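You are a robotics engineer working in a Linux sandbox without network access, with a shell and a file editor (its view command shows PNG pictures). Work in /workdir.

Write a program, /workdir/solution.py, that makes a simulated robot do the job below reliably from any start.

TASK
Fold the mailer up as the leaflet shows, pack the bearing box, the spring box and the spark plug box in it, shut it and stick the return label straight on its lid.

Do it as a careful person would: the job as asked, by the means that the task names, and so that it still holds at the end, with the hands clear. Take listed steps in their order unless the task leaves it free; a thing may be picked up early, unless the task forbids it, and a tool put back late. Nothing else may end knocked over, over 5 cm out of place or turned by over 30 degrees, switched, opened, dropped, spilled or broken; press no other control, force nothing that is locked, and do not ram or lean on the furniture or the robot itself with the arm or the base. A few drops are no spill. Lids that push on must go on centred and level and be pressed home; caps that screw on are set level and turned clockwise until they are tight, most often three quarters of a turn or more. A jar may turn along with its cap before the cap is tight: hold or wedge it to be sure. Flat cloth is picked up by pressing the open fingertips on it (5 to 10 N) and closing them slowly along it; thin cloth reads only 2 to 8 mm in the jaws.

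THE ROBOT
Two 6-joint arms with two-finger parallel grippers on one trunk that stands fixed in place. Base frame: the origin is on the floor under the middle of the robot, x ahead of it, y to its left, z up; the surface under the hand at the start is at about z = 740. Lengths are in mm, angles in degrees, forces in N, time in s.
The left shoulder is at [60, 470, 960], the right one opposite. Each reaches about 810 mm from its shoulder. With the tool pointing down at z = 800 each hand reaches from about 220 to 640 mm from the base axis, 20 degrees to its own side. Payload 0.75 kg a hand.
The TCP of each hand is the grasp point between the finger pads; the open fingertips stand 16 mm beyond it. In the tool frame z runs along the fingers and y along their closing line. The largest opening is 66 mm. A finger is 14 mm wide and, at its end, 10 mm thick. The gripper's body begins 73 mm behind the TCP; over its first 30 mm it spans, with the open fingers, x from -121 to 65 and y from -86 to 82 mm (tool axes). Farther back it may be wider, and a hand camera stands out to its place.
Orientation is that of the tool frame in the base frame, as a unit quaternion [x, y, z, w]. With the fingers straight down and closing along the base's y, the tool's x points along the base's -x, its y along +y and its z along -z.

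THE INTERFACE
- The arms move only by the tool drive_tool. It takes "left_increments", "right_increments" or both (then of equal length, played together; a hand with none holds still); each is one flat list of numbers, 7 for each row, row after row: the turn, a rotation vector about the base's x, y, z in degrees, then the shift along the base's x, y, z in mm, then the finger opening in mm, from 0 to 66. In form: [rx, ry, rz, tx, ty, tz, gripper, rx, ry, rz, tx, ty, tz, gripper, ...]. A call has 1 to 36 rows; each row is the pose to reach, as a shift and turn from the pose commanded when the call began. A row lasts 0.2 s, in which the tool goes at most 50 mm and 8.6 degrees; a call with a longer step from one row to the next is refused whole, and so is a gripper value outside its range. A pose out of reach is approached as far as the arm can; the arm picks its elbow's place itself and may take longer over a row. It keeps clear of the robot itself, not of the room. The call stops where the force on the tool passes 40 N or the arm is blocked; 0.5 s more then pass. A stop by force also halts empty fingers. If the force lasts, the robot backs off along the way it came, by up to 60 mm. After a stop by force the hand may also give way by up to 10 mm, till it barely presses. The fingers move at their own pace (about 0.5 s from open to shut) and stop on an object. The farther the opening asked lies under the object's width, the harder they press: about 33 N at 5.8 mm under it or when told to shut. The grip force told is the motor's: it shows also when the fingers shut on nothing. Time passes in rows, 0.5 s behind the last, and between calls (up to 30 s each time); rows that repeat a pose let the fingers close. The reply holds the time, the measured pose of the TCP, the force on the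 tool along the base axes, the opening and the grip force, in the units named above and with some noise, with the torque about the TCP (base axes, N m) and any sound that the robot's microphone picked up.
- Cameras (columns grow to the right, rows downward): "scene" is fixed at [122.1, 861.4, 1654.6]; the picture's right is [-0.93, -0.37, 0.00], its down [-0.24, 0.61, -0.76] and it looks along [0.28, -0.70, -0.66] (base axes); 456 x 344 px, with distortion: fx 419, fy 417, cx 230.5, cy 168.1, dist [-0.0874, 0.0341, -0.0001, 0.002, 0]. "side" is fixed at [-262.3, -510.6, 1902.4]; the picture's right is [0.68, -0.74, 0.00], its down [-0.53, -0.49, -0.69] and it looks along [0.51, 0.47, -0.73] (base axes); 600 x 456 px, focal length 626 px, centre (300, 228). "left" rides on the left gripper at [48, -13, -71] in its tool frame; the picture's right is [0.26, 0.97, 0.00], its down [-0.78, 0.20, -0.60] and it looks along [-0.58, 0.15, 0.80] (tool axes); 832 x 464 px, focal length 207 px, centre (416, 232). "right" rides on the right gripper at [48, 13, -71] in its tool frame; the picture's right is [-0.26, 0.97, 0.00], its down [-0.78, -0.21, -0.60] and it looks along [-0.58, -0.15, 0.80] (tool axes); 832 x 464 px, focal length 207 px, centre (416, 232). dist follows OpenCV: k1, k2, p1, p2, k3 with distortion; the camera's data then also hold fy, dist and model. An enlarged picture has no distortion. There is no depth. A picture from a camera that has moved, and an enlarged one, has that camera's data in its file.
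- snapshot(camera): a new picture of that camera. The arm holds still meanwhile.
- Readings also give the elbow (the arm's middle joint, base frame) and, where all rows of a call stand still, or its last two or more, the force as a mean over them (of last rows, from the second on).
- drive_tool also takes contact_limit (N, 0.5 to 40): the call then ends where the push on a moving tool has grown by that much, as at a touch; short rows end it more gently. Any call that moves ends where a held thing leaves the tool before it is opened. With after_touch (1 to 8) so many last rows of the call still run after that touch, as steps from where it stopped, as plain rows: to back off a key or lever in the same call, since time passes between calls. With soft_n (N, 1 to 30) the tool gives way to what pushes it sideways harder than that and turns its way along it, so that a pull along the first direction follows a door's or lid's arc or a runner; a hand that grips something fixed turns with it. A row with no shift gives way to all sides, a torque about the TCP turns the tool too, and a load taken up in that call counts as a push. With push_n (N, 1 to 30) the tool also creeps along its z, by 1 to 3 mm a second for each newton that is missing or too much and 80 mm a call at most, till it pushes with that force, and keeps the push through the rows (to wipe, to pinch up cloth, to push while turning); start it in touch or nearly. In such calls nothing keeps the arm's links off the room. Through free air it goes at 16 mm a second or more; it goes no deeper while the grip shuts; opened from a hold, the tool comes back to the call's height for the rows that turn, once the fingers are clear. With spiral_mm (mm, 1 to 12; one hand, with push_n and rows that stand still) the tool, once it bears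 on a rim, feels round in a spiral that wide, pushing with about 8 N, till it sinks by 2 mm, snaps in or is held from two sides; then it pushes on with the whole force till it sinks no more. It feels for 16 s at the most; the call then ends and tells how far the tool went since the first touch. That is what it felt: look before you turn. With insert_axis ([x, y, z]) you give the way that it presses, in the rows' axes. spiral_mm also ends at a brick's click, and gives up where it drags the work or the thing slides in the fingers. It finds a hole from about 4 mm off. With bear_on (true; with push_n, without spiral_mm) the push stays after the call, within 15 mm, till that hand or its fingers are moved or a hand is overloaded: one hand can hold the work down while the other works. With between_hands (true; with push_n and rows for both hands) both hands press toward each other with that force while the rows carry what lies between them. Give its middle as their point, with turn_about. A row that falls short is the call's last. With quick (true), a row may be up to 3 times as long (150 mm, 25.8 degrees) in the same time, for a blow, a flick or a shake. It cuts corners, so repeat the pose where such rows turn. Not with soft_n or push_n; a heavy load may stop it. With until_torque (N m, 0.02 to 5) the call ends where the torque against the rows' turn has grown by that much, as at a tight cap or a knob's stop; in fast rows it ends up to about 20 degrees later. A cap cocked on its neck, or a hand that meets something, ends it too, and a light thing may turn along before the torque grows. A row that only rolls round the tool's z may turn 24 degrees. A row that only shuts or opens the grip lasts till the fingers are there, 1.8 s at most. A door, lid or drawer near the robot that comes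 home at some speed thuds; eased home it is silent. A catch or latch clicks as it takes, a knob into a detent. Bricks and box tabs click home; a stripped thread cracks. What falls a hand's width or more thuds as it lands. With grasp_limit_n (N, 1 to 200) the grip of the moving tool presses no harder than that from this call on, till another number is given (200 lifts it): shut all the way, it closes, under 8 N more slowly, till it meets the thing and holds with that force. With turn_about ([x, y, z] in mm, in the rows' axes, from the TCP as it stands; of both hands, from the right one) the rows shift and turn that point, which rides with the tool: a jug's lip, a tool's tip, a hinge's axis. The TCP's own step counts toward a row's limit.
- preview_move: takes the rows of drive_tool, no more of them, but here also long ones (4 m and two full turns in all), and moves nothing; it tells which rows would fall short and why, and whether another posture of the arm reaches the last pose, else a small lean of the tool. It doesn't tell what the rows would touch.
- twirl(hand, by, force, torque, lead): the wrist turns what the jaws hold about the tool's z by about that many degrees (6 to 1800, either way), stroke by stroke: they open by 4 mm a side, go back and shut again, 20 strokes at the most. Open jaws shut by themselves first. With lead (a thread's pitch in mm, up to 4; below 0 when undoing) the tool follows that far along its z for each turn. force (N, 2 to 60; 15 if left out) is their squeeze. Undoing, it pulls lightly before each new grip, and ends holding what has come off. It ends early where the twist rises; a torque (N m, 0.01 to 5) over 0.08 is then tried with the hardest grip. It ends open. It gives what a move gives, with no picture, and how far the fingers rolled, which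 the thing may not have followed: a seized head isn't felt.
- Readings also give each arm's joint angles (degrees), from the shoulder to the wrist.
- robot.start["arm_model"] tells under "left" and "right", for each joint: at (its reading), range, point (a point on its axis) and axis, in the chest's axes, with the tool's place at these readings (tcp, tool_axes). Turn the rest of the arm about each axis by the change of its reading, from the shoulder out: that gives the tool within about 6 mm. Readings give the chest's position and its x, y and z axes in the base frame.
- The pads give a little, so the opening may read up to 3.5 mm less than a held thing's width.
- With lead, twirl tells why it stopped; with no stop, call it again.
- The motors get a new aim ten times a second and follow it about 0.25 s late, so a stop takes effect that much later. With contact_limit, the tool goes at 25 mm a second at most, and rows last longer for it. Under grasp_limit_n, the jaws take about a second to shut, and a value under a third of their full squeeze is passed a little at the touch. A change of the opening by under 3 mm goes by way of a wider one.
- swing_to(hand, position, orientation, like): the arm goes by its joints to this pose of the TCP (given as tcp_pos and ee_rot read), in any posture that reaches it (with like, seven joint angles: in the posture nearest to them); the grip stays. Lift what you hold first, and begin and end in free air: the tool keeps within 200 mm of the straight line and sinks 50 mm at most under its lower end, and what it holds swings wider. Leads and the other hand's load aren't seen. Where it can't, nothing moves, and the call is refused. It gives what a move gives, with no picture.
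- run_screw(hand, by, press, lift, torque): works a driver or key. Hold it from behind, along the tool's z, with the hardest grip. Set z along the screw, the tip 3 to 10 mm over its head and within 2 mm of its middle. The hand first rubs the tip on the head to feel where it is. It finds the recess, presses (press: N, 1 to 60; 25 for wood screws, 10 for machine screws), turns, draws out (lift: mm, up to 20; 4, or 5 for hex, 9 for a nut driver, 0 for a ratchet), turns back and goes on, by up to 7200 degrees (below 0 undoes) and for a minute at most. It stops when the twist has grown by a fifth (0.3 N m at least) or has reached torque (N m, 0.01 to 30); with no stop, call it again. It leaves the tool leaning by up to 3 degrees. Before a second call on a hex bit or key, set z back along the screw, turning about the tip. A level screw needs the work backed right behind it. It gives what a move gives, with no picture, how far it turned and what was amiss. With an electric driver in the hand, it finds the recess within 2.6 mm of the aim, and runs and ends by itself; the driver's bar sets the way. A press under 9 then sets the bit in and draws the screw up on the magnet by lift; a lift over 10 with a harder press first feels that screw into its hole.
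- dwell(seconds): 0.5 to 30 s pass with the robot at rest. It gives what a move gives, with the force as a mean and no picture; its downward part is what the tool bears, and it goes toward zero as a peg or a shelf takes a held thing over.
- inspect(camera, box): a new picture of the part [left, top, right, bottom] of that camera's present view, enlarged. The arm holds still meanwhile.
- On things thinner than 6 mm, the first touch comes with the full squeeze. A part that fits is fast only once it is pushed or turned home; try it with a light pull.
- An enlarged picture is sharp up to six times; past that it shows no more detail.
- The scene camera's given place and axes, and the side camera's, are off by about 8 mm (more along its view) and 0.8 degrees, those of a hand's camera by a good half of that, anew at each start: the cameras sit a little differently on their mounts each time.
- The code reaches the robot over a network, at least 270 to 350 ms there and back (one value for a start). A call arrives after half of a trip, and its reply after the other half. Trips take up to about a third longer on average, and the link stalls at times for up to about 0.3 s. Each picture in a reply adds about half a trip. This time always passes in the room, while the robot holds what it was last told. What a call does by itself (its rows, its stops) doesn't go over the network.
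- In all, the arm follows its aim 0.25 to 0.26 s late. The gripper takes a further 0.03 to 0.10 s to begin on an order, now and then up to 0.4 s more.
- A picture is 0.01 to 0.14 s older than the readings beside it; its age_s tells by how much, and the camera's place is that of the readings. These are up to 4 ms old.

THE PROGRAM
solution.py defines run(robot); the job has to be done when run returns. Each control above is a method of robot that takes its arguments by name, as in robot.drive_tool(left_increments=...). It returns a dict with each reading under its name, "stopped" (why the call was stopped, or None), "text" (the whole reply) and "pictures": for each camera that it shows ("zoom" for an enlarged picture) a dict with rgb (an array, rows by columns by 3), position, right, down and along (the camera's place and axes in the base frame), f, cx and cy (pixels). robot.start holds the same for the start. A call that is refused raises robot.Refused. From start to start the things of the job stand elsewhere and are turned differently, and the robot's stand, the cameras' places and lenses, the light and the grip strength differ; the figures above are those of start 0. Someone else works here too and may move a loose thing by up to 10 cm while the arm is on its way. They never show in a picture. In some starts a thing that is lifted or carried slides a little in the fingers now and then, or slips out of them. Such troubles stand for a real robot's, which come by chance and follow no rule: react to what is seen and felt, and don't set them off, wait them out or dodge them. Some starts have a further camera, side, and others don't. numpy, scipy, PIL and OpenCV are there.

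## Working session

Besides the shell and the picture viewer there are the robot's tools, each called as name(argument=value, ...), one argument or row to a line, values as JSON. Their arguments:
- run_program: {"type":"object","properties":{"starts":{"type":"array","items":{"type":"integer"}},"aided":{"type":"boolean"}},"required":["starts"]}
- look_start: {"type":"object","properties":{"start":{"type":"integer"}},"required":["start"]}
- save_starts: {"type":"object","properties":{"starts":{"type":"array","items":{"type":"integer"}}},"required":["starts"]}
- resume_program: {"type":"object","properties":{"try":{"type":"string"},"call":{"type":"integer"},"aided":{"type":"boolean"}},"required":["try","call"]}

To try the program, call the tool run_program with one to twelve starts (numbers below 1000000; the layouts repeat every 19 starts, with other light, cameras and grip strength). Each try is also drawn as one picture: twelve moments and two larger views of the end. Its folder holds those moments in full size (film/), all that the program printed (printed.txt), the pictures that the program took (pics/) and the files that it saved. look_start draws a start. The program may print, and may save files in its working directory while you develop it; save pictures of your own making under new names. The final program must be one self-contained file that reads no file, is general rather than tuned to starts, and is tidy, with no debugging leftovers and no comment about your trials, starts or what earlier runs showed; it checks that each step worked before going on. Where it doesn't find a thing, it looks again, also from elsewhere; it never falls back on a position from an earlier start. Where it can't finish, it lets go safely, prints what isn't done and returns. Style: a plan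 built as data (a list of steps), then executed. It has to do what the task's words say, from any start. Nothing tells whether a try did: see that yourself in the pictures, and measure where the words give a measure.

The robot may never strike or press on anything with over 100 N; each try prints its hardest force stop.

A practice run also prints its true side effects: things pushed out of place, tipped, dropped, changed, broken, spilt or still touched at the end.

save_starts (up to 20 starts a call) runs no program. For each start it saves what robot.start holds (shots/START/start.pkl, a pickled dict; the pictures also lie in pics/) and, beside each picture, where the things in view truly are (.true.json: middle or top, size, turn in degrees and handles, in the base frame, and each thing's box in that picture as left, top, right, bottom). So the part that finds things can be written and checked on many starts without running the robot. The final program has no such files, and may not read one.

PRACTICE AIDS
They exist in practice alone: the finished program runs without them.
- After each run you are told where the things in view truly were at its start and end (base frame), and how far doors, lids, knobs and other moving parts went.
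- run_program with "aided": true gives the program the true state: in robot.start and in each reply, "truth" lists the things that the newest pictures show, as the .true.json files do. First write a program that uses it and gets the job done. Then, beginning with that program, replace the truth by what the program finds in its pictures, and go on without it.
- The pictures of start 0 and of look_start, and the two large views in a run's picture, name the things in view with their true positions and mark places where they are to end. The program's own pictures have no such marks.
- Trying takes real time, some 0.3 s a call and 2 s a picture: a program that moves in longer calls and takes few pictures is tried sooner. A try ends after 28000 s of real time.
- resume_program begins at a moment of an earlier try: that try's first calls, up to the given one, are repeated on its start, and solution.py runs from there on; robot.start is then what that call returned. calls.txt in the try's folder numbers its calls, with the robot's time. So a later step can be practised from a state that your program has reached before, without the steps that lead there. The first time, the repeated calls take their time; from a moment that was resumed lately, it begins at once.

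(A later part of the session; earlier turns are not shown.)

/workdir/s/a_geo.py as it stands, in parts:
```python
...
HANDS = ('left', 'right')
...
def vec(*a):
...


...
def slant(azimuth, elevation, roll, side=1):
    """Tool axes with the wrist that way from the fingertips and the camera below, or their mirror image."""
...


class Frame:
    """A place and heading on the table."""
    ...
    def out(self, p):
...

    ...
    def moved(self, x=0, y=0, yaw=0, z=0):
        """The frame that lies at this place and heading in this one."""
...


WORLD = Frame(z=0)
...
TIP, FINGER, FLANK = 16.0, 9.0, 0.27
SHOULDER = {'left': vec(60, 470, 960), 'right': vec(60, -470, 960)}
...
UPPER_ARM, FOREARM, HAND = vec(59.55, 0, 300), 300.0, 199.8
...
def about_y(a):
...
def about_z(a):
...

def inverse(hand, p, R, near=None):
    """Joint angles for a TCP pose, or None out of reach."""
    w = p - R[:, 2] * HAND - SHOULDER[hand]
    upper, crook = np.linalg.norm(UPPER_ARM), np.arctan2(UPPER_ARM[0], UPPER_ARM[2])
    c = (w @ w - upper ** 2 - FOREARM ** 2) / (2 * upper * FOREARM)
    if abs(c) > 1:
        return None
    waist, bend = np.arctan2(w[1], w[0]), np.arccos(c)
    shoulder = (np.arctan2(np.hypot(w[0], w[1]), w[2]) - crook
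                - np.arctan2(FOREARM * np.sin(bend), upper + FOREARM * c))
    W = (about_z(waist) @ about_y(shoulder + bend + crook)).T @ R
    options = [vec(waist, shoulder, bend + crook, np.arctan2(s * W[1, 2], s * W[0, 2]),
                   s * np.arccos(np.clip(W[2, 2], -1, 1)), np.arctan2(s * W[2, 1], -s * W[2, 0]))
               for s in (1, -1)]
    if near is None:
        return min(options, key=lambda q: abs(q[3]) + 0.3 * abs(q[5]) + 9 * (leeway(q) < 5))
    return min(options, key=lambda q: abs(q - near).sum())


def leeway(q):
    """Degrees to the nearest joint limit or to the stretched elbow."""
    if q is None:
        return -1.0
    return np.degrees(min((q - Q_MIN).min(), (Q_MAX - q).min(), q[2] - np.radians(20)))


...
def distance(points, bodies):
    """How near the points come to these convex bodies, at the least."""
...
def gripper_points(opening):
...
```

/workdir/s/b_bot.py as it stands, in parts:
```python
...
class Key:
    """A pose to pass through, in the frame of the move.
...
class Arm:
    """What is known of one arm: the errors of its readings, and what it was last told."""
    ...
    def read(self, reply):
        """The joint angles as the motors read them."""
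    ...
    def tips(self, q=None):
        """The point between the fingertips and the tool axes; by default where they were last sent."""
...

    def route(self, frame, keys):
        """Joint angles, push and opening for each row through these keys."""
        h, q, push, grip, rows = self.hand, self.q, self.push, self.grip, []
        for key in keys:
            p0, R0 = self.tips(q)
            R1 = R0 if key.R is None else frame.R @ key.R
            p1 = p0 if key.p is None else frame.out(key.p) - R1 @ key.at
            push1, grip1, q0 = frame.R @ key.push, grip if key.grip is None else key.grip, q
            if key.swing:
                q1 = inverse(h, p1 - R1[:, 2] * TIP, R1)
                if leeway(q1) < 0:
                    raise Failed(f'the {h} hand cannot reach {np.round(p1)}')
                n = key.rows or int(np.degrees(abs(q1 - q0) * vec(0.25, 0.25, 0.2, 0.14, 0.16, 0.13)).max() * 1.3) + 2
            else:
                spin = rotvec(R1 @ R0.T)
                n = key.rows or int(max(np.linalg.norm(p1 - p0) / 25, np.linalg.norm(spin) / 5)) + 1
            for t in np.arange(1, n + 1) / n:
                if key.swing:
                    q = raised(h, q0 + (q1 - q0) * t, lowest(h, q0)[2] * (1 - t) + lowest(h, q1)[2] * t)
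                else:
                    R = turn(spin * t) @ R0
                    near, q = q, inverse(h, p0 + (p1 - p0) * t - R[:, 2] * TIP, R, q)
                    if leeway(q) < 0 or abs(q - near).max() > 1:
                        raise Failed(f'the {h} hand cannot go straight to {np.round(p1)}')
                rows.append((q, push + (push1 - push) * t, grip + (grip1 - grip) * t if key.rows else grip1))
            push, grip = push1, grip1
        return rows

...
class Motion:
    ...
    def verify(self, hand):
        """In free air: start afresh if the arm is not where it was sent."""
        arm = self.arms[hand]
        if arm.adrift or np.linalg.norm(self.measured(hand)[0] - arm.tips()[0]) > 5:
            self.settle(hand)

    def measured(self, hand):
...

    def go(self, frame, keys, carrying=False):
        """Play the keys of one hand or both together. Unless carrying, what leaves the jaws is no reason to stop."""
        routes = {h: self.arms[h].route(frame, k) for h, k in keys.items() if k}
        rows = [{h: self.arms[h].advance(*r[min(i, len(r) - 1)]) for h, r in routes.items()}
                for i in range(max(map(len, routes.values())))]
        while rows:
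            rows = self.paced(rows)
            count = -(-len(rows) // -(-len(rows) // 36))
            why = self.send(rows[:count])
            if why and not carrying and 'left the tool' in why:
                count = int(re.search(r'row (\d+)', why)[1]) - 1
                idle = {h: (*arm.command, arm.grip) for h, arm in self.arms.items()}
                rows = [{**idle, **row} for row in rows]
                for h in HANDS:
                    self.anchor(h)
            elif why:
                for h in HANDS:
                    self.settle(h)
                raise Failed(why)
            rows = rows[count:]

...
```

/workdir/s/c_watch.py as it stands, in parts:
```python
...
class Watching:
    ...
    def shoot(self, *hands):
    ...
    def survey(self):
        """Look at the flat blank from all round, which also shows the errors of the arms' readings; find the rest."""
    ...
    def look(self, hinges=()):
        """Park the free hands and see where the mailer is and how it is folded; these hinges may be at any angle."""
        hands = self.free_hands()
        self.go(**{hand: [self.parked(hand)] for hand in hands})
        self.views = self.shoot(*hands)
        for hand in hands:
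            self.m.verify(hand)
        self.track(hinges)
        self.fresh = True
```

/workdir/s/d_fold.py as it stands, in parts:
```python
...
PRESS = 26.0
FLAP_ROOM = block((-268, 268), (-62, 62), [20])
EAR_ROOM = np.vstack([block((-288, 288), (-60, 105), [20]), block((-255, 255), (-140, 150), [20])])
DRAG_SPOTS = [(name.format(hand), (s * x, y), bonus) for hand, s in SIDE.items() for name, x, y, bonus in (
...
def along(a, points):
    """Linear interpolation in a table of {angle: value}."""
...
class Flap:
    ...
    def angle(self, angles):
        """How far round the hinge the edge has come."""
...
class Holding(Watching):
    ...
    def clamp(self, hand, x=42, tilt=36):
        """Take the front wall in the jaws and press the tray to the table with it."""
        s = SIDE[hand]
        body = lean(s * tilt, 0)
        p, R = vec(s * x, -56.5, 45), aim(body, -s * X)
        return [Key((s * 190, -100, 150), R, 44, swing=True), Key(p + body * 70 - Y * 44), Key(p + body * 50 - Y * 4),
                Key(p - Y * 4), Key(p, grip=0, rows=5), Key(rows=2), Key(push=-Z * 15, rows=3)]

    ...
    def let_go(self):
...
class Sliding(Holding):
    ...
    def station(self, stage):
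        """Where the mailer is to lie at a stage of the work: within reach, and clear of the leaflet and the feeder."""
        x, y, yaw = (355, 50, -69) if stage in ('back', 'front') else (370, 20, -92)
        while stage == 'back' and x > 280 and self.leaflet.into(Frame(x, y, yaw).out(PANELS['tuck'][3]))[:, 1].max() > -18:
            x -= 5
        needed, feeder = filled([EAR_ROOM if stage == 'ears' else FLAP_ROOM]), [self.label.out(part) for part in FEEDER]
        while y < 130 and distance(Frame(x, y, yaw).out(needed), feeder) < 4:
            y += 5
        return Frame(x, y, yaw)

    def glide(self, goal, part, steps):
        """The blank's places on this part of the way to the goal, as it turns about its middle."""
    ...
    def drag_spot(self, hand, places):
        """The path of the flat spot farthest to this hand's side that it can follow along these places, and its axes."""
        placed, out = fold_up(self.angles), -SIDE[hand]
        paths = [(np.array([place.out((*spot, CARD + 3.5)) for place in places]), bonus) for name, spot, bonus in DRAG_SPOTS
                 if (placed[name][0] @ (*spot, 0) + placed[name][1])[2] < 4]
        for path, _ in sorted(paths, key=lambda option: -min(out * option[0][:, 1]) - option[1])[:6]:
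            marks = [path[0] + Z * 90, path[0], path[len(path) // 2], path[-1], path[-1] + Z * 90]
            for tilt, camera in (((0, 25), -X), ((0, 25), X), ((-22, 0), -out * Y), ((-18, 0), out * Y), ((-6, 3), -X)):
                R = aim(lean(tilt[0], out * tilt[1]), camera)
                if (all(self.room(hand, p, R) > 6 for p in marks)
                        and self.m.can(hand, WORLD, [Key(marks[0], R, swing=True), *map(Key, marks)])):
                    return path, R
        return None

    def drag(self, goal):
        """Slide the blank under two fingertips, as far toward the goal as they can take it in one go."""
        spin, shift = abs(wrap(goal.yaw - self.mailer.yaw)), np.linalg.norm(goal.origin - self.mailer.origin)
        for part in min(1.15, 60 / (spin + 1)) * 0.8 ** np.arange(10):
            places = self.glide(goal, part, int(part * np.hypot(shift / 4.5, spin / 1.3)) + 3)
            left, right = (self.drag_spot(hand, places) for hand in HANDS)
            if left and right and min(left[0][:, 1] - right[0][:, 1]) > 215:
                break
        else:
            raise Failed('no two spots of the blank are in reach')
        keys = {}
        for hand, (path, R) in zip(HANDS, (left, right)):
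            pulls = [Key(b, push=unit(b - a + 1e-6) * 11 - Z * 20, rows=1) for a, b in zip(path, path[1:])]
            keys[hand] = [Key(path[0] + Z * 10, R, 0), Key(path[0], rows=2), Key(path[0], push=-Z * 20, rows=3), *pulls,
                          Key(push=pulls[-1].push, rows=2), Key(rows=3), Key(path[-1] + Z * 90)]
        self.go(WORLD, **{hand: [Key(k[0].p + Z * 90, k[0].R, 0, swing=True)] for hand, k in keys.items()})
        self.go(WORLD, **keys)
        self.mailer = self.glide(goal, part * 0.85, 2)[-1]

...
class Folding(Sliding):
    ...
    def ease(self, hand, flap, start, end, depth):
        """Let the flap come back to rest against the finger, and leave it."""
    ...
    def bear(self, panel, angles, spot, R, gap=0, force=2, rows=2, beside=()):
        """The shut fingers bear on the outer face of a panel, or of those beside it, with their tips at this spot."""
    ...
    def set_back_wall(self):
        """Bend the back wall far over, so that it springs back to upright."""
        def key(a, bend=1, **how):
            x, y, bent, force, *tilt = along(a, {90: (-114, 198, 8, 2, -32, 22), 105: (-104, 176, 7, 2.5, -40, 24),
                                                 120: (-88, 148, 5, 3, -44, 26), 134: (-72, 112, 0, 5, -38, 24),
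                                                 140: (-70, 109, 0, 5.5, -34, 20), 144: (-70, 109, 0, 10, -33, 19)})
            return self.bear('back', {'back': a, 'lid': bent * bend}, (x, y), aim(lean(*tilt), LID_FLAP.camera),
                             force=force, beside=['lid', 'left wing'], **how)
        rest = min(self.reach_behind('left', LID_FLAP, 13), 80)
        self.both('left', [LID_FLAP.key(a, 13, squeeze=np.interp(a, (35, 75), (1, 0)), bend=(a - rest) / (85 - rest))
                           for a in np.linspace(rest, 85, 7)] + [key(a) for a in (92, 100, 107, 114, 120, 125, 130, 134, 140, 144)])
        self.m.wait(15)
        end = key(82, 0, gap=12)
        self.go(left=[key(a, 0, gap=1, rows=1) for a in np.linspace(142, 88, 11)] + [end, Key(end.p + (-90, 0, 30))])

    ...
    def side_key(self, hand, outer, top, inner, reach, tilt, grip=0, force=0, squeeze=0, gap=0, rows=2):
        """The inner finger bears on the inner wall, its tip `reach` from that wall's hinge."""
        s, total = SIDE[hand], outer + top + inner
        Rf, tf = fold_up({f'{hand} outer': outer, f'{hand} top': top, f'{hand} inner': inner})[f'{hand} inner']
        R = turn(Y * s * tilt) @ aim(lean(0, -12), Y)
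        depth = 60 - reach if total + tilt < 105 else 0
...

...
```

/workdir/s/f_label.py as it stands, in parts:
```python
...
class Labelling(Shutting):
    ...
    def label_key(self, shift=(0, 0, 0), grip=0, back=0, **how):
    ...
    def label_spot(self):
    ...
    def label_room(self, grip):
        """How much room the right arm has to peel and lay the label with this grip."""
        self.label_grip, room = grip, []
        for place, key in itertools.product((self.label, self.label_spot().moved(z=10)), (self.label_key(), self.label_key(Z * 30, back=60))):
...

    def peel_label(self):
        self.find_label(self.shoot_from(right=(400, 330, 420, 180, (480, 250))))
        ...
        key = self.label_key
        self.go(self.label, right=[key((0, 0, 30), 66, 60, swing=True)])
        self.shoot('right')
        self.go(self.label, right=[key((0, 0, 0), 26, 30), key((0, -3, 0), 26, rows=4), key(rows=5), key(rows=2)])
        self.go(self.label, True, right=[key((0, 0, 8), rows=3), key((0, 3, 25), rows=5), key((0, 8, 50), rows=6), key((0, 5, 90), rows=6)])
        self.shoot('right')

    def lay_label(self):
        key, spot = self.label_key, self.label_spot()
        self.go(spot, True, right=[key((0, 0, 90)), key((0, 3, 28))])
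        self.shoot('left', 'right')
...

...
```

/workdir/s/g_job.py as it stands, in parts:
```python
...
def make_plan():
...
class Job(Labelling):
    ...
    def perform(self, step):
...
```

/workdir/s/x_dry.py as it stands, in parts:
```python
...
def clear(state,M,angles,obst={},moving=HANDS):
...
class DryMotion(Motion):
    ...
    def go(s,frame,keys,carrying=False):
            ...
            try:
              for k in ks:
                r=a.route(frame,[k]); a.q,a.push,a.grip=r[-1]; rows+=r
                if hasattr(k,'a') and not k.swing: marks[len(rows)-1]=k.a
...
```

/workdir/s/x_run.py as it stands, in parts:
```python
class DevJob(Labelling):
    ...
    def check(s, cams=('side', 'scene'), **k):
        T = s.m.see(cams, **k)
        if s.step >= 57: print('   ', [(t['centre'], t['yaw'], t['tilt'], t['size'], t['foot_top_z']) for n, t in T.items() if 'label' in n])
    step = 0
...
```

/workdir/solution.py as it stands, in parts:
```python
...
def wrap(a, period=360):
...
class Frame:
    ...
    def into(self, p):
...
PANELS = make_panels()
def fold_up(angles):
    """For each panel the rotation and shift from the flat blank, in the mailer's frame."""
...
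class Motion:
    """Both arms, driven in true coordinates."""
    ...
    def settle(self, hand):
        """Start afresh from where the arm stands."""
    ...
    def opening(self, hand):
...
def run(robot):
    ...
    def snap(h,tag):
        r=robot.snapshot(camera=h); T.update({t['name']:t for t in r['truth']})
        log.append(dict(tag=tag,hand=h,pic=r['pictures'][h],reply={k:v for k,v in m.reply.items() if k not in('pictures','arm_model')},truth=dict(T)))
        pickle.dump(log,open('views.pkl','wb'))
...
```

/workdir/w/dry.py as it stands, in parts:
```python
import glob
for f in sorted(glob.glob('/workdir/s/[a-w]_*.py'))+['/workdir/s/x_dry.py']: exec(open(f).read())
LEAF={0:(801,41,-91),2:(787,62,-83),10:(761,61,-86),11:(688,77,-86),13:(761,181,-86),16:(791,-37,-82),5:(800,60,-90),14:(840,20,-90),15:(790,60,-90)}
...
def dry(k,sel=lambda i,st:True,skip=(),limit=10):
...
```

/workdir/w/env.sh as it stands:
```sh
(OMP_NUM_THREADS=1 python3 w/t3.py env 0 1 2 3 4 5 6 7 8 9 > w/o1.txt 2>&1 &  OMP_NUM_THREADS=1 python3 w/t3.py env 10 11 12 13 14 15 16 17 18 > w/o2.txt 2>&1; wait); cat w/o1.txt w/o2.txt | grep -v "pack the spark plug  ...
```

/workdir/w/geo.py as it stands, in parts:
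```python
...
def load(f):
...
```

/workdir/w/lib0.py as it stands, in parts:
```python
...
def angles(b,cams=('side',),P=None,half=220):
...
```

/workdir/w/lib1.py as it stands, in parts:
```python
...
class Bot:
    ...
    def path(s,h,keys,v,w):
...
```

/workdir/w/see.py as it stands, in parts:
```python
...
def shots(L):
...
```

```bash
cd /workdir && sed -i "s/FLAP_ROOM = block((-268, 268), (-62, 62), \[20\])/FLAP_ROOM = block((-265, 265), (-62, 74), [20])/; s/block((-255, 255), (-140, 150), \[20\])/block((-264, 264), (-135, 150), [20])/" s/d_fold.py && cat > w/t5.py <<'E'
exec(open('/workdir/w/dry.py').read())
j=dry(11,lambda i,s:False); print(j.mailer.origin,j.mailer.yaw,j.angles)
g=j.station('front'); pl=j.glide(g,1,8)
for h in HANDS: print(h,j.drag_spot(h,pl))
P=make_plan; 
j=dry(6,lambda i,s:False); st=j.m.shots[58][0]; print(np.degrees(st['right'][0]))
j.mailer=Frame(370,120,-92); j.angles=dict(j.angles,lid=0,**{'right back ear':0})
for a in (0,20,40):
    k=j.bear('right back ear',{**j.angles,'right back ear':a},(134,74),slant(*along(a,{0: (0, 42, -60), 80: (-20, 42, 6)}),1)); R=j.mailer.R@k.R
    print(np.degrees(inverse('right',j.mailer.out(k.p)-R[:,2]*TIP,R)))
E
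python3 w/t5.py
```

```text
turn the blank: no two spots of the blank are in reach
11 6 FAILED turn the blank no two spots of the blank are in reach
[279.6  48.9 740. ] -69.4212 {'front': 0.0, 'back': 42, 'lid': 0.0, 'tuck': 0.0, 'left outer': 0.0, 'left top': 0.0, 'left inner': 0.0, 'left front ear': 0.0, 'left back ear': 0.0, 'left wing': 0.0, 'right outer': 0.0, 'right top': 0.0, 'right inner': 0.0, 'right front ear': 0.0, 'right back ear': 0.0, 'right wing': 0.0}
left None
right (array([[ 350.9, -141.1,  746.5],
       [ 361.9, -140.9,  746.5],
       [ 372.9, -140.7,  746.5],
       [ 383.8, -140.4,  746.5],
       [ 394.8, -140.2,  746.5],
       [ 405.8, -140. ,  746.5],
       [ 416.8, -139.7,  746.5],
       [ 427.7, -139.5,  746.5]]), array([[-1. ,  0. , -0. ],
       [-0. ,  0.9,  0.4],
       [ 0. ,  0.4, -0.9]]))
6 time 1107 drags 3 staged 2 [[355, 75], [355, 75], [370, 120], [370, 70]]
[  52.1   46.8   93.5  134.3   17.3 -148.1]
[  37.9   48.5   86.3 -103.6  -35.9    8. ]
[ 40.1  45.2  93.6 -93.5 -30.5  18.7]
[ 43.2  43.   98.6 -81.7 -25.4  28.9]
```

```bash
cd /workdir && cat > w/t5.py <<'E'
exec(open('/workdir/w/dry.py').read())
_r=Arm.route; REC=[]
_go=DryMotion.go
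def go(s,frame,keys,carrying=False):
    for h,k in keys.items():
        try: REC.append((s.job.step.what,h,np.degrees([r[0] for r in s.arms[h].route(frame,k)])))
        except Failed: pass
    _go(s,frame,keys,carrying)
DryMotion.go=go
for k in (0,6,2):
  REC.clear(); j=dry(k,lambda i,s:False)
  for w,h,Q in REC:
    if Q[:,4].min()<15 or abs(Q[:,3]).max()>110: print('  ',w,h,'q4',Q[[0,len(Q)//2,-1],3].round(),Q[:,3].min().round(),Q[:,3].max().round(),'q5',Q[[0,-1],4].round(),Q[:,4].min().round(),'q6',Q[:,5].min().round(),Q[:,5].max().round())
E
python3 w/t5.py
```

```text
0 time 1078 drags 2 staged 2 [[355, 50], [355, 50], [370, 20], [370, 20]]
   fold the right front ear in right q4 [ 22. 110. 101.] 22.0 114.0 q5 [52. 31.] 24.0 q6 -134.0 -72.0
   fold the right front ear in right q4 [100. 109.  87.] 87.0 112.0 q5 [31. 27.] 24.0 q6 -138.0 -115.0
   fold the right back ear in right q4 [  11. -105.  -43.] -112.0 11.0 q5 [ 49. -29.] -48.0 q6 -69.0 34.0
   fold the right back ear in right q4 [-43. -52. -77.] -77.0 -43.0 q5 [-29. -29.] -29.0 q6 21.0 52.0
   fold the right back ear in right q4 [-72. -26.  17.] -72.0 17.0 q5 [-25.  53.] -25.0 q6 -72.0 47.0
   fold the left back ear in left q4 [-14. 112.  54.] -14.0 117.0 q5 [ 51. -34.] -54.0 q6 -37.0 76.0
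   fold the left back ear in left q4 [54. 63. 88.] 54.0 88.0 q5 [-34. -35.] -35.0 q6 -55.0 -23.0
   fold the left back ear in left q4 [ 84.  30. -19.] -19.0 84.0 q5 [-31.  55.] -31.0 q6 -49.0 79.0
   fold the right wing in right q4 [ 22.  89. 116.] 22.0 116.0 q5 [54. 18.] 18.0 q6 -143.0 -76.0
   fold the right wing in right q4 [120.  89.  67.] 67.0 120.0 q5 [18. 35.] 18.0 q6 -146.0 -101.0
   fold the left wing in left q4 [-111.  -85.  -65.] -111.0 -65.0 q5 [24. 43.] 24.0 q6 107.0 145.0
   crease the tuck left q4 [-20. -28. 125.] -28.0 125.0 q5 [56. 68.] 22.0 q6 -59.0 78.0
   crease the tuck left q4 [122.  72.  68.] 68.0 122.0 q5 [61. 28.] 24.0 q6 -58.0 -16.0
   stick the label on right q4 [ 10. -15. -39.] -39.0 10.0 q5 [ 93. -53.] -53.0 q6 18.0 103.0
   stick the label on right q4 [-36. -31. -31.] -36.0 -31.0 q5 [-55. -54.] -56.0 q6 99.0 101.0
   stick the label on right q4 [-32. -35. -41.] -41.0 -32.0 q5 [-54. -41.] -54.0 q6 100.0 113.0
   stick the label on right q4 [-39. -20. -12.] -39.0 -12.0 q5 [-41. -44.] -44.0 q6 95.0 112.0
   stick the label on right q4 [-12. -11. -11.] -12.0 -11.0 q5 [-45. -47.] -47.0 q6 94.0 95.0
   stick the label on right q4 [-11. -11. -11.] -11.0 -11.0 q5 [-47. -50.] -50.0 q6 94.0 95.0
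   stick the label on right q4 [-12. -13. -14.] -14.0 -12.0 q5 [-47. -38.] -47.0 q6 95.0 98.0
   press the label down right q4 [-13.   2.  17.] -13.0 17.0 q5 [-35.  53.] -35.0 q6 -72.0 92.0
6 time 1107 drags 3 staged 2 [[355, 75], [355, 75], [370, 120], [370, 70]]
   fold the right back ear in right q4 [ 14.  74. 134.] 14.0 134.0 q5 [52. 17.] 16.0 q6 -172.0 -62.0
   fold the right back ear in right q4 [135. 125. 105.] 105.0 135.0 q5 [17. 20.] 17.0 q6 -149.0 -117.0
   fold the left back ear in left q4 [-17. 115.  59.] -17.0 120.0 q5 [ 55. -38.] -58.0 q6 -34.0 86.0
   fold the left back ear in left q4 [59. 69. 95.] 59.0 95.0 q5 [-38. -41.] -41.0 q6 -53.0 -21.0
   fold the left back ear in left q4 [ 90.  32. -22.] -22.0 90.0 q5 [-37.  59.] -37.0 q6 -47.0 90.0
   fold the right wing in right q4 [ 19.  92. 111.] 19.0 111.0 q5 [52. 12.] 12.0 q6 -134.0 -68.0
   fold the right wing in right q4 [116.  84.  65.] 65.0 116.0 q5 [12. 29.] 12.0 q6 -139.0 -93.0
   crease the tuck left q4 [-23. -31. 131.] -31.0 131.0 q5 [60. 71.] 17.0 q6 -66.0 88.0
   crease the tuck left q4 [129.  84.  74.] 74.0 129.0 q5 [63. 24.] 20.0 q6 -65.0 -19.0
   stick the label on right q4 [  9. -34. -77.] -77.0 9.0 q5 [ 93. -62.] -62.0 q6 19.0 113.0
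   stick the label on right q4 [-73. -64. -64.] -73.0 -64.0 q5 [-62. -61.] -62.0 q6 105.0 109.0
   stick the label on right q4 [-64. -68. -74.] -74.0 -64.0 q5 [-61. -55.] -61.0 q6 106.0 124.0
   stick the label on right q4 [-69. -27.  -6.] -69.0 -6.0 q5 [-53. -38.] -53.0 q6 93.0 123.0
   stick the label on right q4 [-5. -5. -5.] -5.0 -5.0 q5 [-38. -40.] -40.0 q6 93.0 93.0
   stick the label on right q4 [-5. -5. -5.] -5.0 -5.0 q5 [-40. -44.] -44.0 q6 92.0 93.0
   stick the label on right q4 [-5. -6. -6.] -6.0 -5.0 q5 [-41. -33.] -41.0 q6 93.0 94.0
   press the label down right q4 [-6.  4. 14.] -6.0 14.0 q5 [-30.  52.] -30.0 q6 -64.0 88.0
2 time 1068 drags 2 staged 2 [[355, 50], [355, 50], [370, 20], [370, 20]]
   fold the right front ear in right q4 [ 22. 110. 101.] 22.0 114.0 q5 [52. 31.] 24.0 q6 -134.0 -72.0
   fold the right front ear in right q4 [100. 109.  87.] 87.0 112.0 q5 [31. 27.] 24.0 q6 -138.0 -115.0
   fold the right back ear in right q4 [  11. -105.  -43.] -112.0 11.0 q5 [ 49. -29.] -48.0 q6 -69.0 34.0
   fold the right back ear in right q4 [-43. -52. -77.] -77.0 -43.0 q5 [-29. -29.] -29.0 q6 21.0 52.0
   fold the right back ear in right q4 [-72. -26.  17.] -72.0 17.0 q5 [-25.  53.] -25.0 q6 -72.0 46.0
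   fold the left back ear in left q4 [-14. 112.  54.] -14.0 117.0 q5 [ 51. -34.] -54.0 q6 -37.0 76.0
   fold the left back ear in left q4 [54. 63. 88.] 54.0 88.0 q5 [-34. -35.] -35.0 q6 -55.0 -23.0
   fold the left back ear in left q4 [ 84.  30. -19.] -19.0 84.0 q5 [-31.  55.] -31.0 q6 -49.0 79.0
   fold the right wing in right q4 [ 22.  89. 116.] 22.0 116.0 q5 [54. 18.] 18.0 q6 -143.0 -76.0
   fold the right wing in right q4 [120.  89.  67.] 67.0 120.0 q5 [18. 35.] 18.0 q6 -146.0 -101.0
   fold the left wing in left q4 [-111.  -85.  -65.] -111.0 -65.0 q5 [24. 43.] 24.0 q6 107.0 145.0
   crease the tuck left q4 [-20. -28. 125.] -28.0 125.0 q5 [56. 68.] 22.0 q6 -59.0 78.0
   crease the tuck left q4 [122.  72.  68.] 68.0 122.0 q5 [61. 28.] 24.0 q6 -58.0 -16.0
   stick the label on right q4 [ 10. -18. -44.] -44.0 10.0 q5 [ 93. -47.] -47.0 q6 19.0 110.0
   stick the label on right q4 [-41. -37. -37.] -41.0 -37.0 q5 [-48. -47.] -49.0 q6 106.0 108.0
   stick the label on right q4 [-37. -42. -49.] -49.0 -37.0 q5 [-46. -37.] -46.0 q6 107.0 121.0
   stick the label on right q4 [-47. -25. -12.] -47.0 -12.0 q5 [-37. -44.] -44.0 q6 95.0 119.0
   stick the label on right q4 [-12. -11. -11.] -12.0 -11.0 q5 [-45. -47.] -47.0 q6 94.0 95.0
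   stick the label on right q4 [-11. -11. -11.] -11.0 -11.0 q5 [-47. -50.] -50.0 q6 94.0 95.0
   stick the label on right q4 [-12. -13. -14.] -14.0 -12.0 q5 [-47. -38.] -47.0 q6 95.0 98.0
   press the label down right q4 [-13.   2.  17.] -13.0 17.0 q5 [-35.  53.] -35.0 q6 -72.0 92.0
```

```bash
cd /workdir && cat > w/t5.py <<'E'
exec(open('/workdir/w/dry.py').read())
def logs(d):
    out=[]
    with open(d+'/log.pkl','rb') as f:
        while True:
            try: out.append(pickle.load(f))
            except EOFError: return out
for d in sorted(glob.glob('runs/0[3-6]*/log.pkl')):
    try: L=logs(d[:-8])
    except Exception as e: print(d,e); continue
    neg=0; bad=[]
    for l in L:
        if 'pic' in l: continue
        for h in HANDS:
            q=l['state'][h]['q']; m=Arm(h).read(l['r'])+l['state'][h]['offset']; neg+=q[4]<0
            if abs(q-m).max()>.3: bad.append((round(l['r']['time']),h,np.degrees(q[3:]).round(),np.degrees(m[3:]).round()))
    print(d,neg,bad[:2])
E
python3 w/t5.py
```

```text
runs/030_start0/log.pkl 0 []
runs/031_start0/log.pkl 0 []
runs/032_start0/log.pkl 0 [(40, 'left', array([ -0.,  63., -52.]), array([  0.,  82., -48.]))]
runs/033_start0/log.pkl 0 []
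runs/034_start0/log.pkl 0 []
runs/035_start0/log.pkl 11 []
runs/036_start0/log.pkl 1 []
runs/037_start0/log.pkl 2 []
runs/038_start0/log.pkl 2 []
runs/039_start0/log.pkl 2 []
runs/040_start0/log.pkl 2 []
runs/041_start0/log.pkl 2 []
runs/042_start0/log.pkl 2 []
runs/043_start0/log.pkl 2 []
runs/044_start0/log.pkl 2 []
runs/045_start0/log.pkl 2 []
runs/046_start0/log.pkl 5 []
runs/047_start0/log.pkl 3 []
runs/048_start0/log.pkl 0 []
runs/049_start0/log.pkl 3 []
runs/050_start0/log.pkl 0 []
runs/051_start0/log.pkl 0 []
runs/052_start0/log.pkl 0 []
runs/053_start0/log.pkl 13 []
runs/054_start0/log.pkl 3 []
runs/055_start0/log.pkl 0 []
runs/056_start0/log.pkl 0 []
runs/057_start0/log.pkl 0 []
runs/058_start0/log.pkl 0 []
runs/059_start0/log.pkl 0 []
runs/060_start0/log.pkl 0 []
runs/061_start0/log.pkl 14 []
```

```bash
cd /workdir && python3 - <<'E'
s=open('s/a_geo.py').read()
a=s.index('def inverse('); b=s.index('def leeway(')
s=s[:a]+'''def postures(hand, p, R):
    """The joint angles for a TCP pose with the wrist either way, the more natural first; none out of reach."""
    w = p - R[:, 2] * HAND - SHOULDER[hand]
    upper, crook = np.linalg.norm(UPPER_ARM), np.arctan2(UPPER_ARM[0], UPPER_ARM[2])
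    c = (w @ w - upper ** 2 - FOREARM ** 2) / (2 * upper * FOREARM)
    if abs(c) > 1:
        return []
    waist, bend = np.arctan2(w[1], w[0]), np.arccos(c)
    shoulder = (np.arctan2(np.hypot(w[0], w[1]), w[2]) - crook
                - np.arctan2(FOREARM * np.sin(bend), upper + FOREARM * c))
    W = (about_z(waist) @ about_y(shoulder + bend + crook)).T @ R
    options = [vec(waist, shoulder, bend + crook, np.arctan2(s * W[1, 2], s * W[0, 2]),
                   s * np.arccos(np.clip(W[2, 2], -1, 1)), np.arctan2(s * W[2, 1], -s * W[2, 0]))
               for s in (1, -1)]
    return sorted(options, key=lambda q: abs(q[3]) + 0.3 * abs(q[5]) + 9 * (leeway(q) < 5))


def inverse(hand, p, R, near=None):
    """Joint angles for a TCP pose, or None out of reach."""
    return min(postures(hand, p, R), key=lambda q: 0 if near is None else abs(q - near).sum(), default=None)


'''+s[b:]
open('s/a_geo.py','w').write(s)
s=open('s/b_bot.py').read()
s=s.replace('''    def route(self, frame, keys):
        """Joint angles, push and opening for each row through these keys."""
        h, q, push, grip, rows = self.hand, self.q, self.push, self.grip, []
        for key in keys:
''','''    def ease(self, frame, keys, q):
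        """The least leeway of the joints on the way from q through these keys."""
        try:
            return min(leeway(q), *(leeway(row[0]) for row in self.route(frame, [Key(), *keys], q)))
        except Failed:
            return -1

    def route(self, frame, keys, q=None, count=None):
        """Joint angles, push and opening for each row through these keys, or through the first few of them."""
        h, q, push, grip, rows = self.hand, self.q if q is None else q, self.push, self.grip, []
        for i, key in enumerate(keys[:count]):
''')
s=s.replace('''                q1 = inverse(h, p1 - R1[:, 2] * TIP, R1)
''','''                q1 = max(postures(h, p1 - R1[:, 2] * TIP, R1), default=None,
                         key=lambda q: min(self.ease(frame, keys[i + 1:], q), 12))
''')
a=s.index('    def go(self, frame'); b=s.index('        rows = [{h: self.arms[h].advance')
s=s[:a]+'''    def go(self, frame, keys, carrying=False):
        """Play the keys of one hand or both together. After an opening swing, make sure of where the arm has got to."""
        routes = {h: self.arms[h].route(frame, k) for h, k in keys.items()}
        swings = {h: self.arms[h].route(frame, k, count=1) for h, k in keys.items() if k[0].swing}
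        if swings:
            self.play(swings, carrying)
            for h in swings:
                self.verify(h)
            routes = {h: self.arms[h].route(frame, k[k[0].swing:]) for h, k in keys.items() if k[k[0].swing:]}
        if routes:
            self.play(routes, carrying)

    def play(self, routes, carrying):
        """Unless carrying, what leaves the jaws is no reason to stop."""
'''+s[b:]
s=s.replace('''        if arm.adrift or np.linalg.norm(self.measured(hand)[0] - arm.tips()[0]) > 5:
''','''        q = arm.read(self.reply) + arm.offset
        if arm.adrift or np.linalg.norm(arm.tips(q)[0] - arm.tips()[0]) > 6 or abs(q - arm.q).max() > 0.3:
''')
open('s/b_bot.py','w').write(s)
s=open('s/c_watch.py').read()
s=s.replace('''        self.views = self.shoot(*hands)
        for hand in hands:
            self.m.verify(hand)
''','''        self.views = self.shoot(*hands)
''')
open('s/c_watch.py','w').write(s)
s=open('s/d_fold.py').read()
s=s.replace("((-18, 0), out * Y), ((-6, 3), -X))","((-18, 0), out * Y),\n                                 ((14, 20), -X), ((-6, 3), -X))")
s=s.replace('''            keys[hand] = [Key(path[0] + Z * 10, R, 0), Key(path[0], rows=2), Key(path[0], push=-Z * 20, rows=3), *pulls,
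                          Key(push=pulls[-1].push, rows=2), Key(rows=3), Key(path[-1] + Z * 90)]
        self.go(WORLD, **{hand: [Key(k[0].p + Z * 90, k[0].R, 0, swing=True)] for hand, k in keys.items()})
''','''            keys[hand] = [Key(path[0] + Z * 90, R, 0, swing=True), Key(path[0] + Z * 10, rows=4), Key(path[0], rows=2),
                          Key(path[0], push=-Z * 20, rows=3), *pulls, Key(push=pulls[-1].push, rows=2), Key(rows=3),
                          Key(path[-1] + Z * 90)]
''')
open('s/d_fold.py','w').write(s)
s=open('s/f_label.py').read()
s=s.replace("right=[key((0, 0, 90)), key((0, 3, 28))]","right=[key((0, 0, 90), swing=True), key((0, 3, 28))]")
a=s.index("        self.label_grip, room = grip"); b=s.index("    def peel_label")
s=s[:a]+'''        self.label_grip, room = grip, [15]
        keys = [self.label_key(Z * 30, back=60), self.label_key(), self.label_key(Z * 90)]
        for place in self.label, self.label_spot().moved(z=10):
            p, R = place.out(keys[0].p), place.R @ keys[0].R
            room += [max((self.m.arms['right'].ease(place, keys, q) for q in postures('right', p - R[:, 2] * TIP, R)), default=-1)]
            room += [distance(place.out(key.p) + gripper_points(26) @ R.T, [PLATFORM]) - 10 for key in keys]
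        return min(room) - abs(grip[0] - 30) / 20 - (grip[1] > 0)

'''+s[b:]
s=s.replace("self.go(self.label, right=[key((0, 0, 30), 66, 60, swing=True)])\n        self.shoot('right')\n        self.go(self.label, right=[key((0, 0, 0), 26, 30),","self.go(self.label, right=[key((0, 0, 30), 66, 60, swing=True)])\n        self.shoot('right')\n        self.go(self.label, right=[key((0, 0, 0), 26, 30),")
open('s/f_label.py','w').write(s)
s=open('s/x_dry.py').read()
s=s.replace('''              for k in ks:
                r=a.route(frame,[k]);''','''              for i,k in enumerate(ks):
                r=a.route(frame,ks[i:],count=1);''')
open('s/x_dry.py','w').write(s)
E
time sh w/env.sh | grep -v "on | r.fing/feeder=[12]#[0-9@]*\( r.joint/limit=[56]#[0-9@]*\)\?$"
```

```text
0 time 1077 drags 2 staged 2 [[355, 50], [355, 50], [370, 20], [370, 20]]
1 time 1055 drags 2 staged 2 [[355, 50], [355, 50], [370, 20], [370, 20]]
2 time 1066 drags 2 staged 2 [[355, 50], [355, 50], [370, 20], [370, 20]]
3 time 1104 drags 3 staged 2 [[355, 50], [355, 50], [370, 95], [370, 55]]
4 time 1074 drags 2 staged 1 [[355, 50], [355, 50], [370, 20], [370, 20]]
5 time 1144 drags 5 staged 2 [[355, 50], [355, 50], [370, 20], [370, 20]]
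6 time 1108 drags 3 staged 2 [[355, 75], [355, 75], [370, 120], [370, 70]]
7 time 1127 drags 3 staged 3 [[355, 50], [355, 50], [370, 40], [370, 20]]
8 13 fold the right back ear in | r.rail/feeder=-1#50@26
8 time 1071 drags 3 staged 1 [[355, 50], [355, 50], [370, 50], [370, 20]]
9 time 1045 drags 2 staged 1 [[355, 50], [355, 50], [370, 20], [370, 20]]
10 time 1079 drags 2 staged 2 [[350, 50], [355, 50], [370, 20], [370, 20]]
11 time 1142 drags 4 staged 3 [[280, 50], [355, 50], [370, 20], [370, 20]]
12 time 1090 drags 2 staged 2 [[355, 50], [355, 50], [370, 20], [370, 20]]
13 time 1064 drags 3 staged 1 [[355, 60], [355, 60], [370, 105], [370, 65]]
14 0 move the bearing box out of the way | l.fing/leaflet=5#2@6
14 time 1085 drags 2 staged 2 [[355, 50], [355, 50], [370, 20], [370, 20]]
15 time 1137 drags 4 staged 2 [[355, 50], [355, 50], [370, 20], [370, 20]]
16 time 1114 drags 2 staged 3 [[355, 50], [355, 50], [370, 20], [370, 20]]
17 time 1065 drags 2 staged 2 [[355, 50], [355, 50], [370, 20], [370, 20]]
18 time 1110 drags 2 staged 3 [[355, 50], [355, 50], [370, 20], [370, 20]]
real	5m37.894s
user	10m10.618s
sys	0m1.893s
```

```bash
cd /workdir && sed -i 's/Frame(x, y, yaw).out(needed), feeder) < 4:/Frame(x, y, yaw).out(needed), feeder) < 8:/' s/d_fold.py && git init -q 2>/dev/null; mv s/x_steps.py s/x_run.py old/ && cat > s/x_dev.py <<'E'

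# ---- dev harness
import pickle, sys, os, glob
np.set_printoptions(precision=1, suppress=True, linewidth=200)
TN={'front wall':'front','back wall':'back','lid':'lid','tuck flap':'tuck'}
for _h in HANDS: TN.update({f'{_h} {a}':f'{_h} {b}' for a,b in (('outer wall','outer'),('wall top','top'),('inner wall','inner'),('front ear','front ear'),('back ear','back ear'),('lid wing','wing'))})
def true_angles(T): return {TN[t['name'][7:]]:t['now'] for t in T if 'now' in t and t['name'][7:] in TN}
def short(A): return ' '.join(f"{''.join(w[0] for w in n.split()) if ' ' in n else n}={a:.0f}" for n,a in A.items() if abs(a)>=1.5)
def true_pose(T,angles):
    m=T.get('mailer'); src,dst=([(0,0)],[m['centre'][:2]]) if m else ([],[]); pl=fold_up(angles)
    for t in T.values():
        n=TN.get(t['name'][7:])
        if n and n.split()[-1] in('outer','inner','top','front','back','lid'):
            R,tt=pl[n]; o=PANELS[n][3]; c=(o.min(0)+o.max(0))/2
            if n.endswith('inner'): c[0]=np.sign(c[0])*204.3
            src.append((R@c+tt)[:2]); dst.append(t['centre'][:2])
    if len(src)<3: return None
    a,b=np.array(src)@[1,1j],np.array(dst)@[1,1j]; z=((b-b.mean())*np.conj(a-a.mean())).sum(); z/=abs(z); o=b.mean()-z*a.mean()
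    return Frame(o.real,o.imag,np.degrees(np.angle(z)))
def f3(F): return np.r_[F.origin[:2],F.yaw]
def log(*a):
    with open('log.txt','a') as f: print(*a,file=f)
class Spy:
    "the robot, recording"
    def __init__(s,r): s.r=r; s.Refused=r.Refused; s.start=r.start; s.T={}; s.new={}; s.n=0; s.pics=[]; os.makedirs('v',exist_ok=True)
    def __getattr__(s,n):
        def f(**k):
            r=getattr(s.r,n)(**k)
            if n in('snapshot','inspect'):
                T={t['name']:t for t in r.get('truth',[])}; s.T.update(T); s.new.update(T); p=dict(r['pictures'][k['camera'] if n=='snapshot' else 'zoom']); p['png']=cv2.imencode('.png',p.pop('rgb')[:,:,::-1])[1]
                pickle.dump(dict(pic=p,hand=k['camera'],truth=T,reply=s.last,step=s.job.i,errors=s.job.errors),open(f'v/{s.n:03d}.pkl','wb')); s.pics.append(s.n); s.n+=1
            else:
                s.last={a:b for a,b in r.items() if a not in('pictures','arm_model','truth')}
                x=[l for l in r['text'].split('\n') if l and not l.startswith(('left_','right_','chest','time','stops so')) and 'joints allow' not in l and 'of its own' not in l]
                if x: log(f"      t{r['time']:.0f}",*x)
            return r
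        return f
KEEP=('errors','mailer','label','leaflet','angles','boxes','held','bias','label_grip','A')
class DevJob(Job):
    i=-1; bias=None; label_grip=None; A={}
    def go(s,frame=None,carrying=False,**keys):
        try: Job.go(s,frame,carrying,**keys)
        finally:
            F=frame or s.mailer
            if s.i>=0: log(f"        t{s.m.reply['time']:.0f}",*[f"{h[0]}{F.into(s.m.measured(h)[0]).round().astype(int).tolist()} e{(F.R.T@(s.m.measured(h)[0]-s.m.arms[h].tips()[0])).round().astype(int).tolist()}".replace(', ',',')+(f" g{s.m.opening(h):.0f}" if s.m.opening(h)>1 else '') for h in keys])
    def shoot(s,*h): s.m.robot.new={}; s.m.robot.pics=[]; return Job.shoot(s,*h)
    def true(s):
        T=s.m.robot.new; s.A={**s.angles,**s.A,**true_angles(T.values())}; P=true_pose(T,s.A)
        if P and s.bias is None: s.bias=f3(s.mailer)-f3(P); s.bias[2]=wrap(s.bias[2])
        return P and Frame(*(f3(P)+s.bias))
    def track(s,hinges):
        before=(f3(s.mailer),dict(s.angles)); P=s.true(); m=s.m.robot.new.get('mailer',{})
        try:
            if TRUTH: s.mailer,s.angles=P or s.mailer,dict(s.A)
            else: Job.track(s,hinges)
        finally:
            with open('looks.pkl','ab') as f: pickle.dump(dict(step=s.i,pics=s.m.robot.pics,hinges=hinges,before=before,pose=P and f3(P),angles=dict(s.A),got=(f3(s.mailer),dict(s.angles)),held=s.held,tilt=m.get('tilt')),f)
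            log(f"    look{s.m.robot.pics}",f3(s.mailer),short(s.angles),f"TILT {m['tilt']}" if m.get('tilt') else '',*([] if TRUTH or not P else ['ERR',f3(s.mailer)-f3(P),short({n:s.angles[n]-a for n,a in s.A.items() if abs(s.angles[n]-a)>4})]))
    def find_box(s,name,views):
        r=Job.find_box(s,name,views); t=s.m.robot.new.get(name); F=s.boxes[name]
        log('    box',s.m.robot.pics[-2:],name,f3(F),round(r,2),*([(F.origin[:2]-t['centre'][:2]).round(),round(wrap(F.yaw-t['yaw'],90)),'z',t['foot_top_z'],'tilt',t['tilt']] if t else [])); return r
def run(robot):
    sp=Spy(robot); j=sp.job=DevJob(Motion(sp)); plan=make_plan()
    if FROM<0:
        for h in HANDS: j.m.settle(h)
        j.survey(); j.true(); log('survey',j.bias,j.errors,f3(j.leaflet),f3(j.label))
    else:
        S=pickle.load(open(f'/workdir/runs/{RESUME}/state{FROM}.pkl','rb')); sp.last=S['last']
        for k,v in S['job'].items(): setattr(j,k,Frame(*v[1:]) if type(v)==tuple and v[0]=='F' else v)
        j.boxes={n:Frame(*v) for n,v in j.boxes.items()}
        for h in HANDS: j.m.arms[h].__dict__.update(S['arms'][h])
    for j.i,st in list(enumerate(plan))[max(FROM,0):TO]:
        d={k:getattr(j,k) for k in KEEP}; d['boxes']={n:f3(F) for n,F in d['boxes'].items()}
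        pickle.dump(dict(time=j.m.reply['time'],last=sp.last,job={k:('F',*f3(v),v.origin[2]) if isinstance(v,Frame) else v for k,v in d.items()},arms={h:a.__dict__ for h,a in j.m.arms.items()}),open(f'state{j.i}.pkl','wb'))
        log(f"== {j.i} t{j.m.reply['time']:.0f}",st.what)
        try: j.perform(st)
        except Failed as e: print('FAILED',j.i,st.what,e,'|',short(j.angles)); log('FAILED',e); break
        if j.tries: print(j.i,st.what,'tries',j.tries+1)
    else:
        j.let_go(); j.look(); print('END',short(j.angles))
    for cam in ('side','scene'):
        if cam in robot.start['pictures'] or FROM>=0:
            try: sp.snapshot(camera=cam)
            except robot.Refused: pass
E
cat > w/mk.py <<'E'
import sys,pickle,glob,os
# usage: mk.py FROM TO TRUTH [run_start]   (FROM -1: from the start)
fr,to,tr=map(int,sys.argv[1:4]); head=f'FROM,TO,TRUTH={fr},{to},{tr}\n'
if len(sys.argv)>4:
    d='/workdir/runs/'+sys.argv[4]; t=pickle.load(open(f'{d}/state{fr}.pkl','rb'))['time']
    c=min([(abs(float(l.split()[1])-t),int(l.split()[0])) for l in open(d+'/calls.txt') if l[0].isdigit()])[1]
    head+=f'RESUME={os.path.basename(d)!r}\n'; print('resume',os.path.basename(d),c)
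parts=sorted(glob.glob('/workdir/s/[a-w]_*.py'))+['/workdir/s/x_dev.py']
open('/workdir/solution.py','w').write(head+''.join(open(p).read() for p in parts))
E
rm -rf .git; python3 w/mk.py -1 99 1 && python3 -c "exec(open('solution.py').read()); [print(i,s.what) for i,s in enumerate(make_plan())]"
```

```text
0 move the bearing box out of the way
1 move the spring box out of the way
2 move the spark plug box out of the way
3 lay the blank square
4 lift the lid end
5 raise the back wall
6 turn the blank
7 lift the front edge
8 raise the front wall
9 fold the back wall up
10 fold the front wall up
11 lay the tray square
12 fold the right front ear in
13 fold the right back ear in
14 bring the tray to the middle
15 fold the left front ear in
16 fold the left back ear in
17 stand the back wall upright
18 lift the left side flap
19 roll the left side over and lock it
20 stand the back wall upright
21 lift the right side flap
22 roll the right side over and lock it
23 pack the bearing box
24 pack the spring box
25 pack the spark plug box
26 fold the right wing in
27 fold the left wing in
28 crease the tuck
29 shut the lid
30 stick the label on
31 press the label down
```

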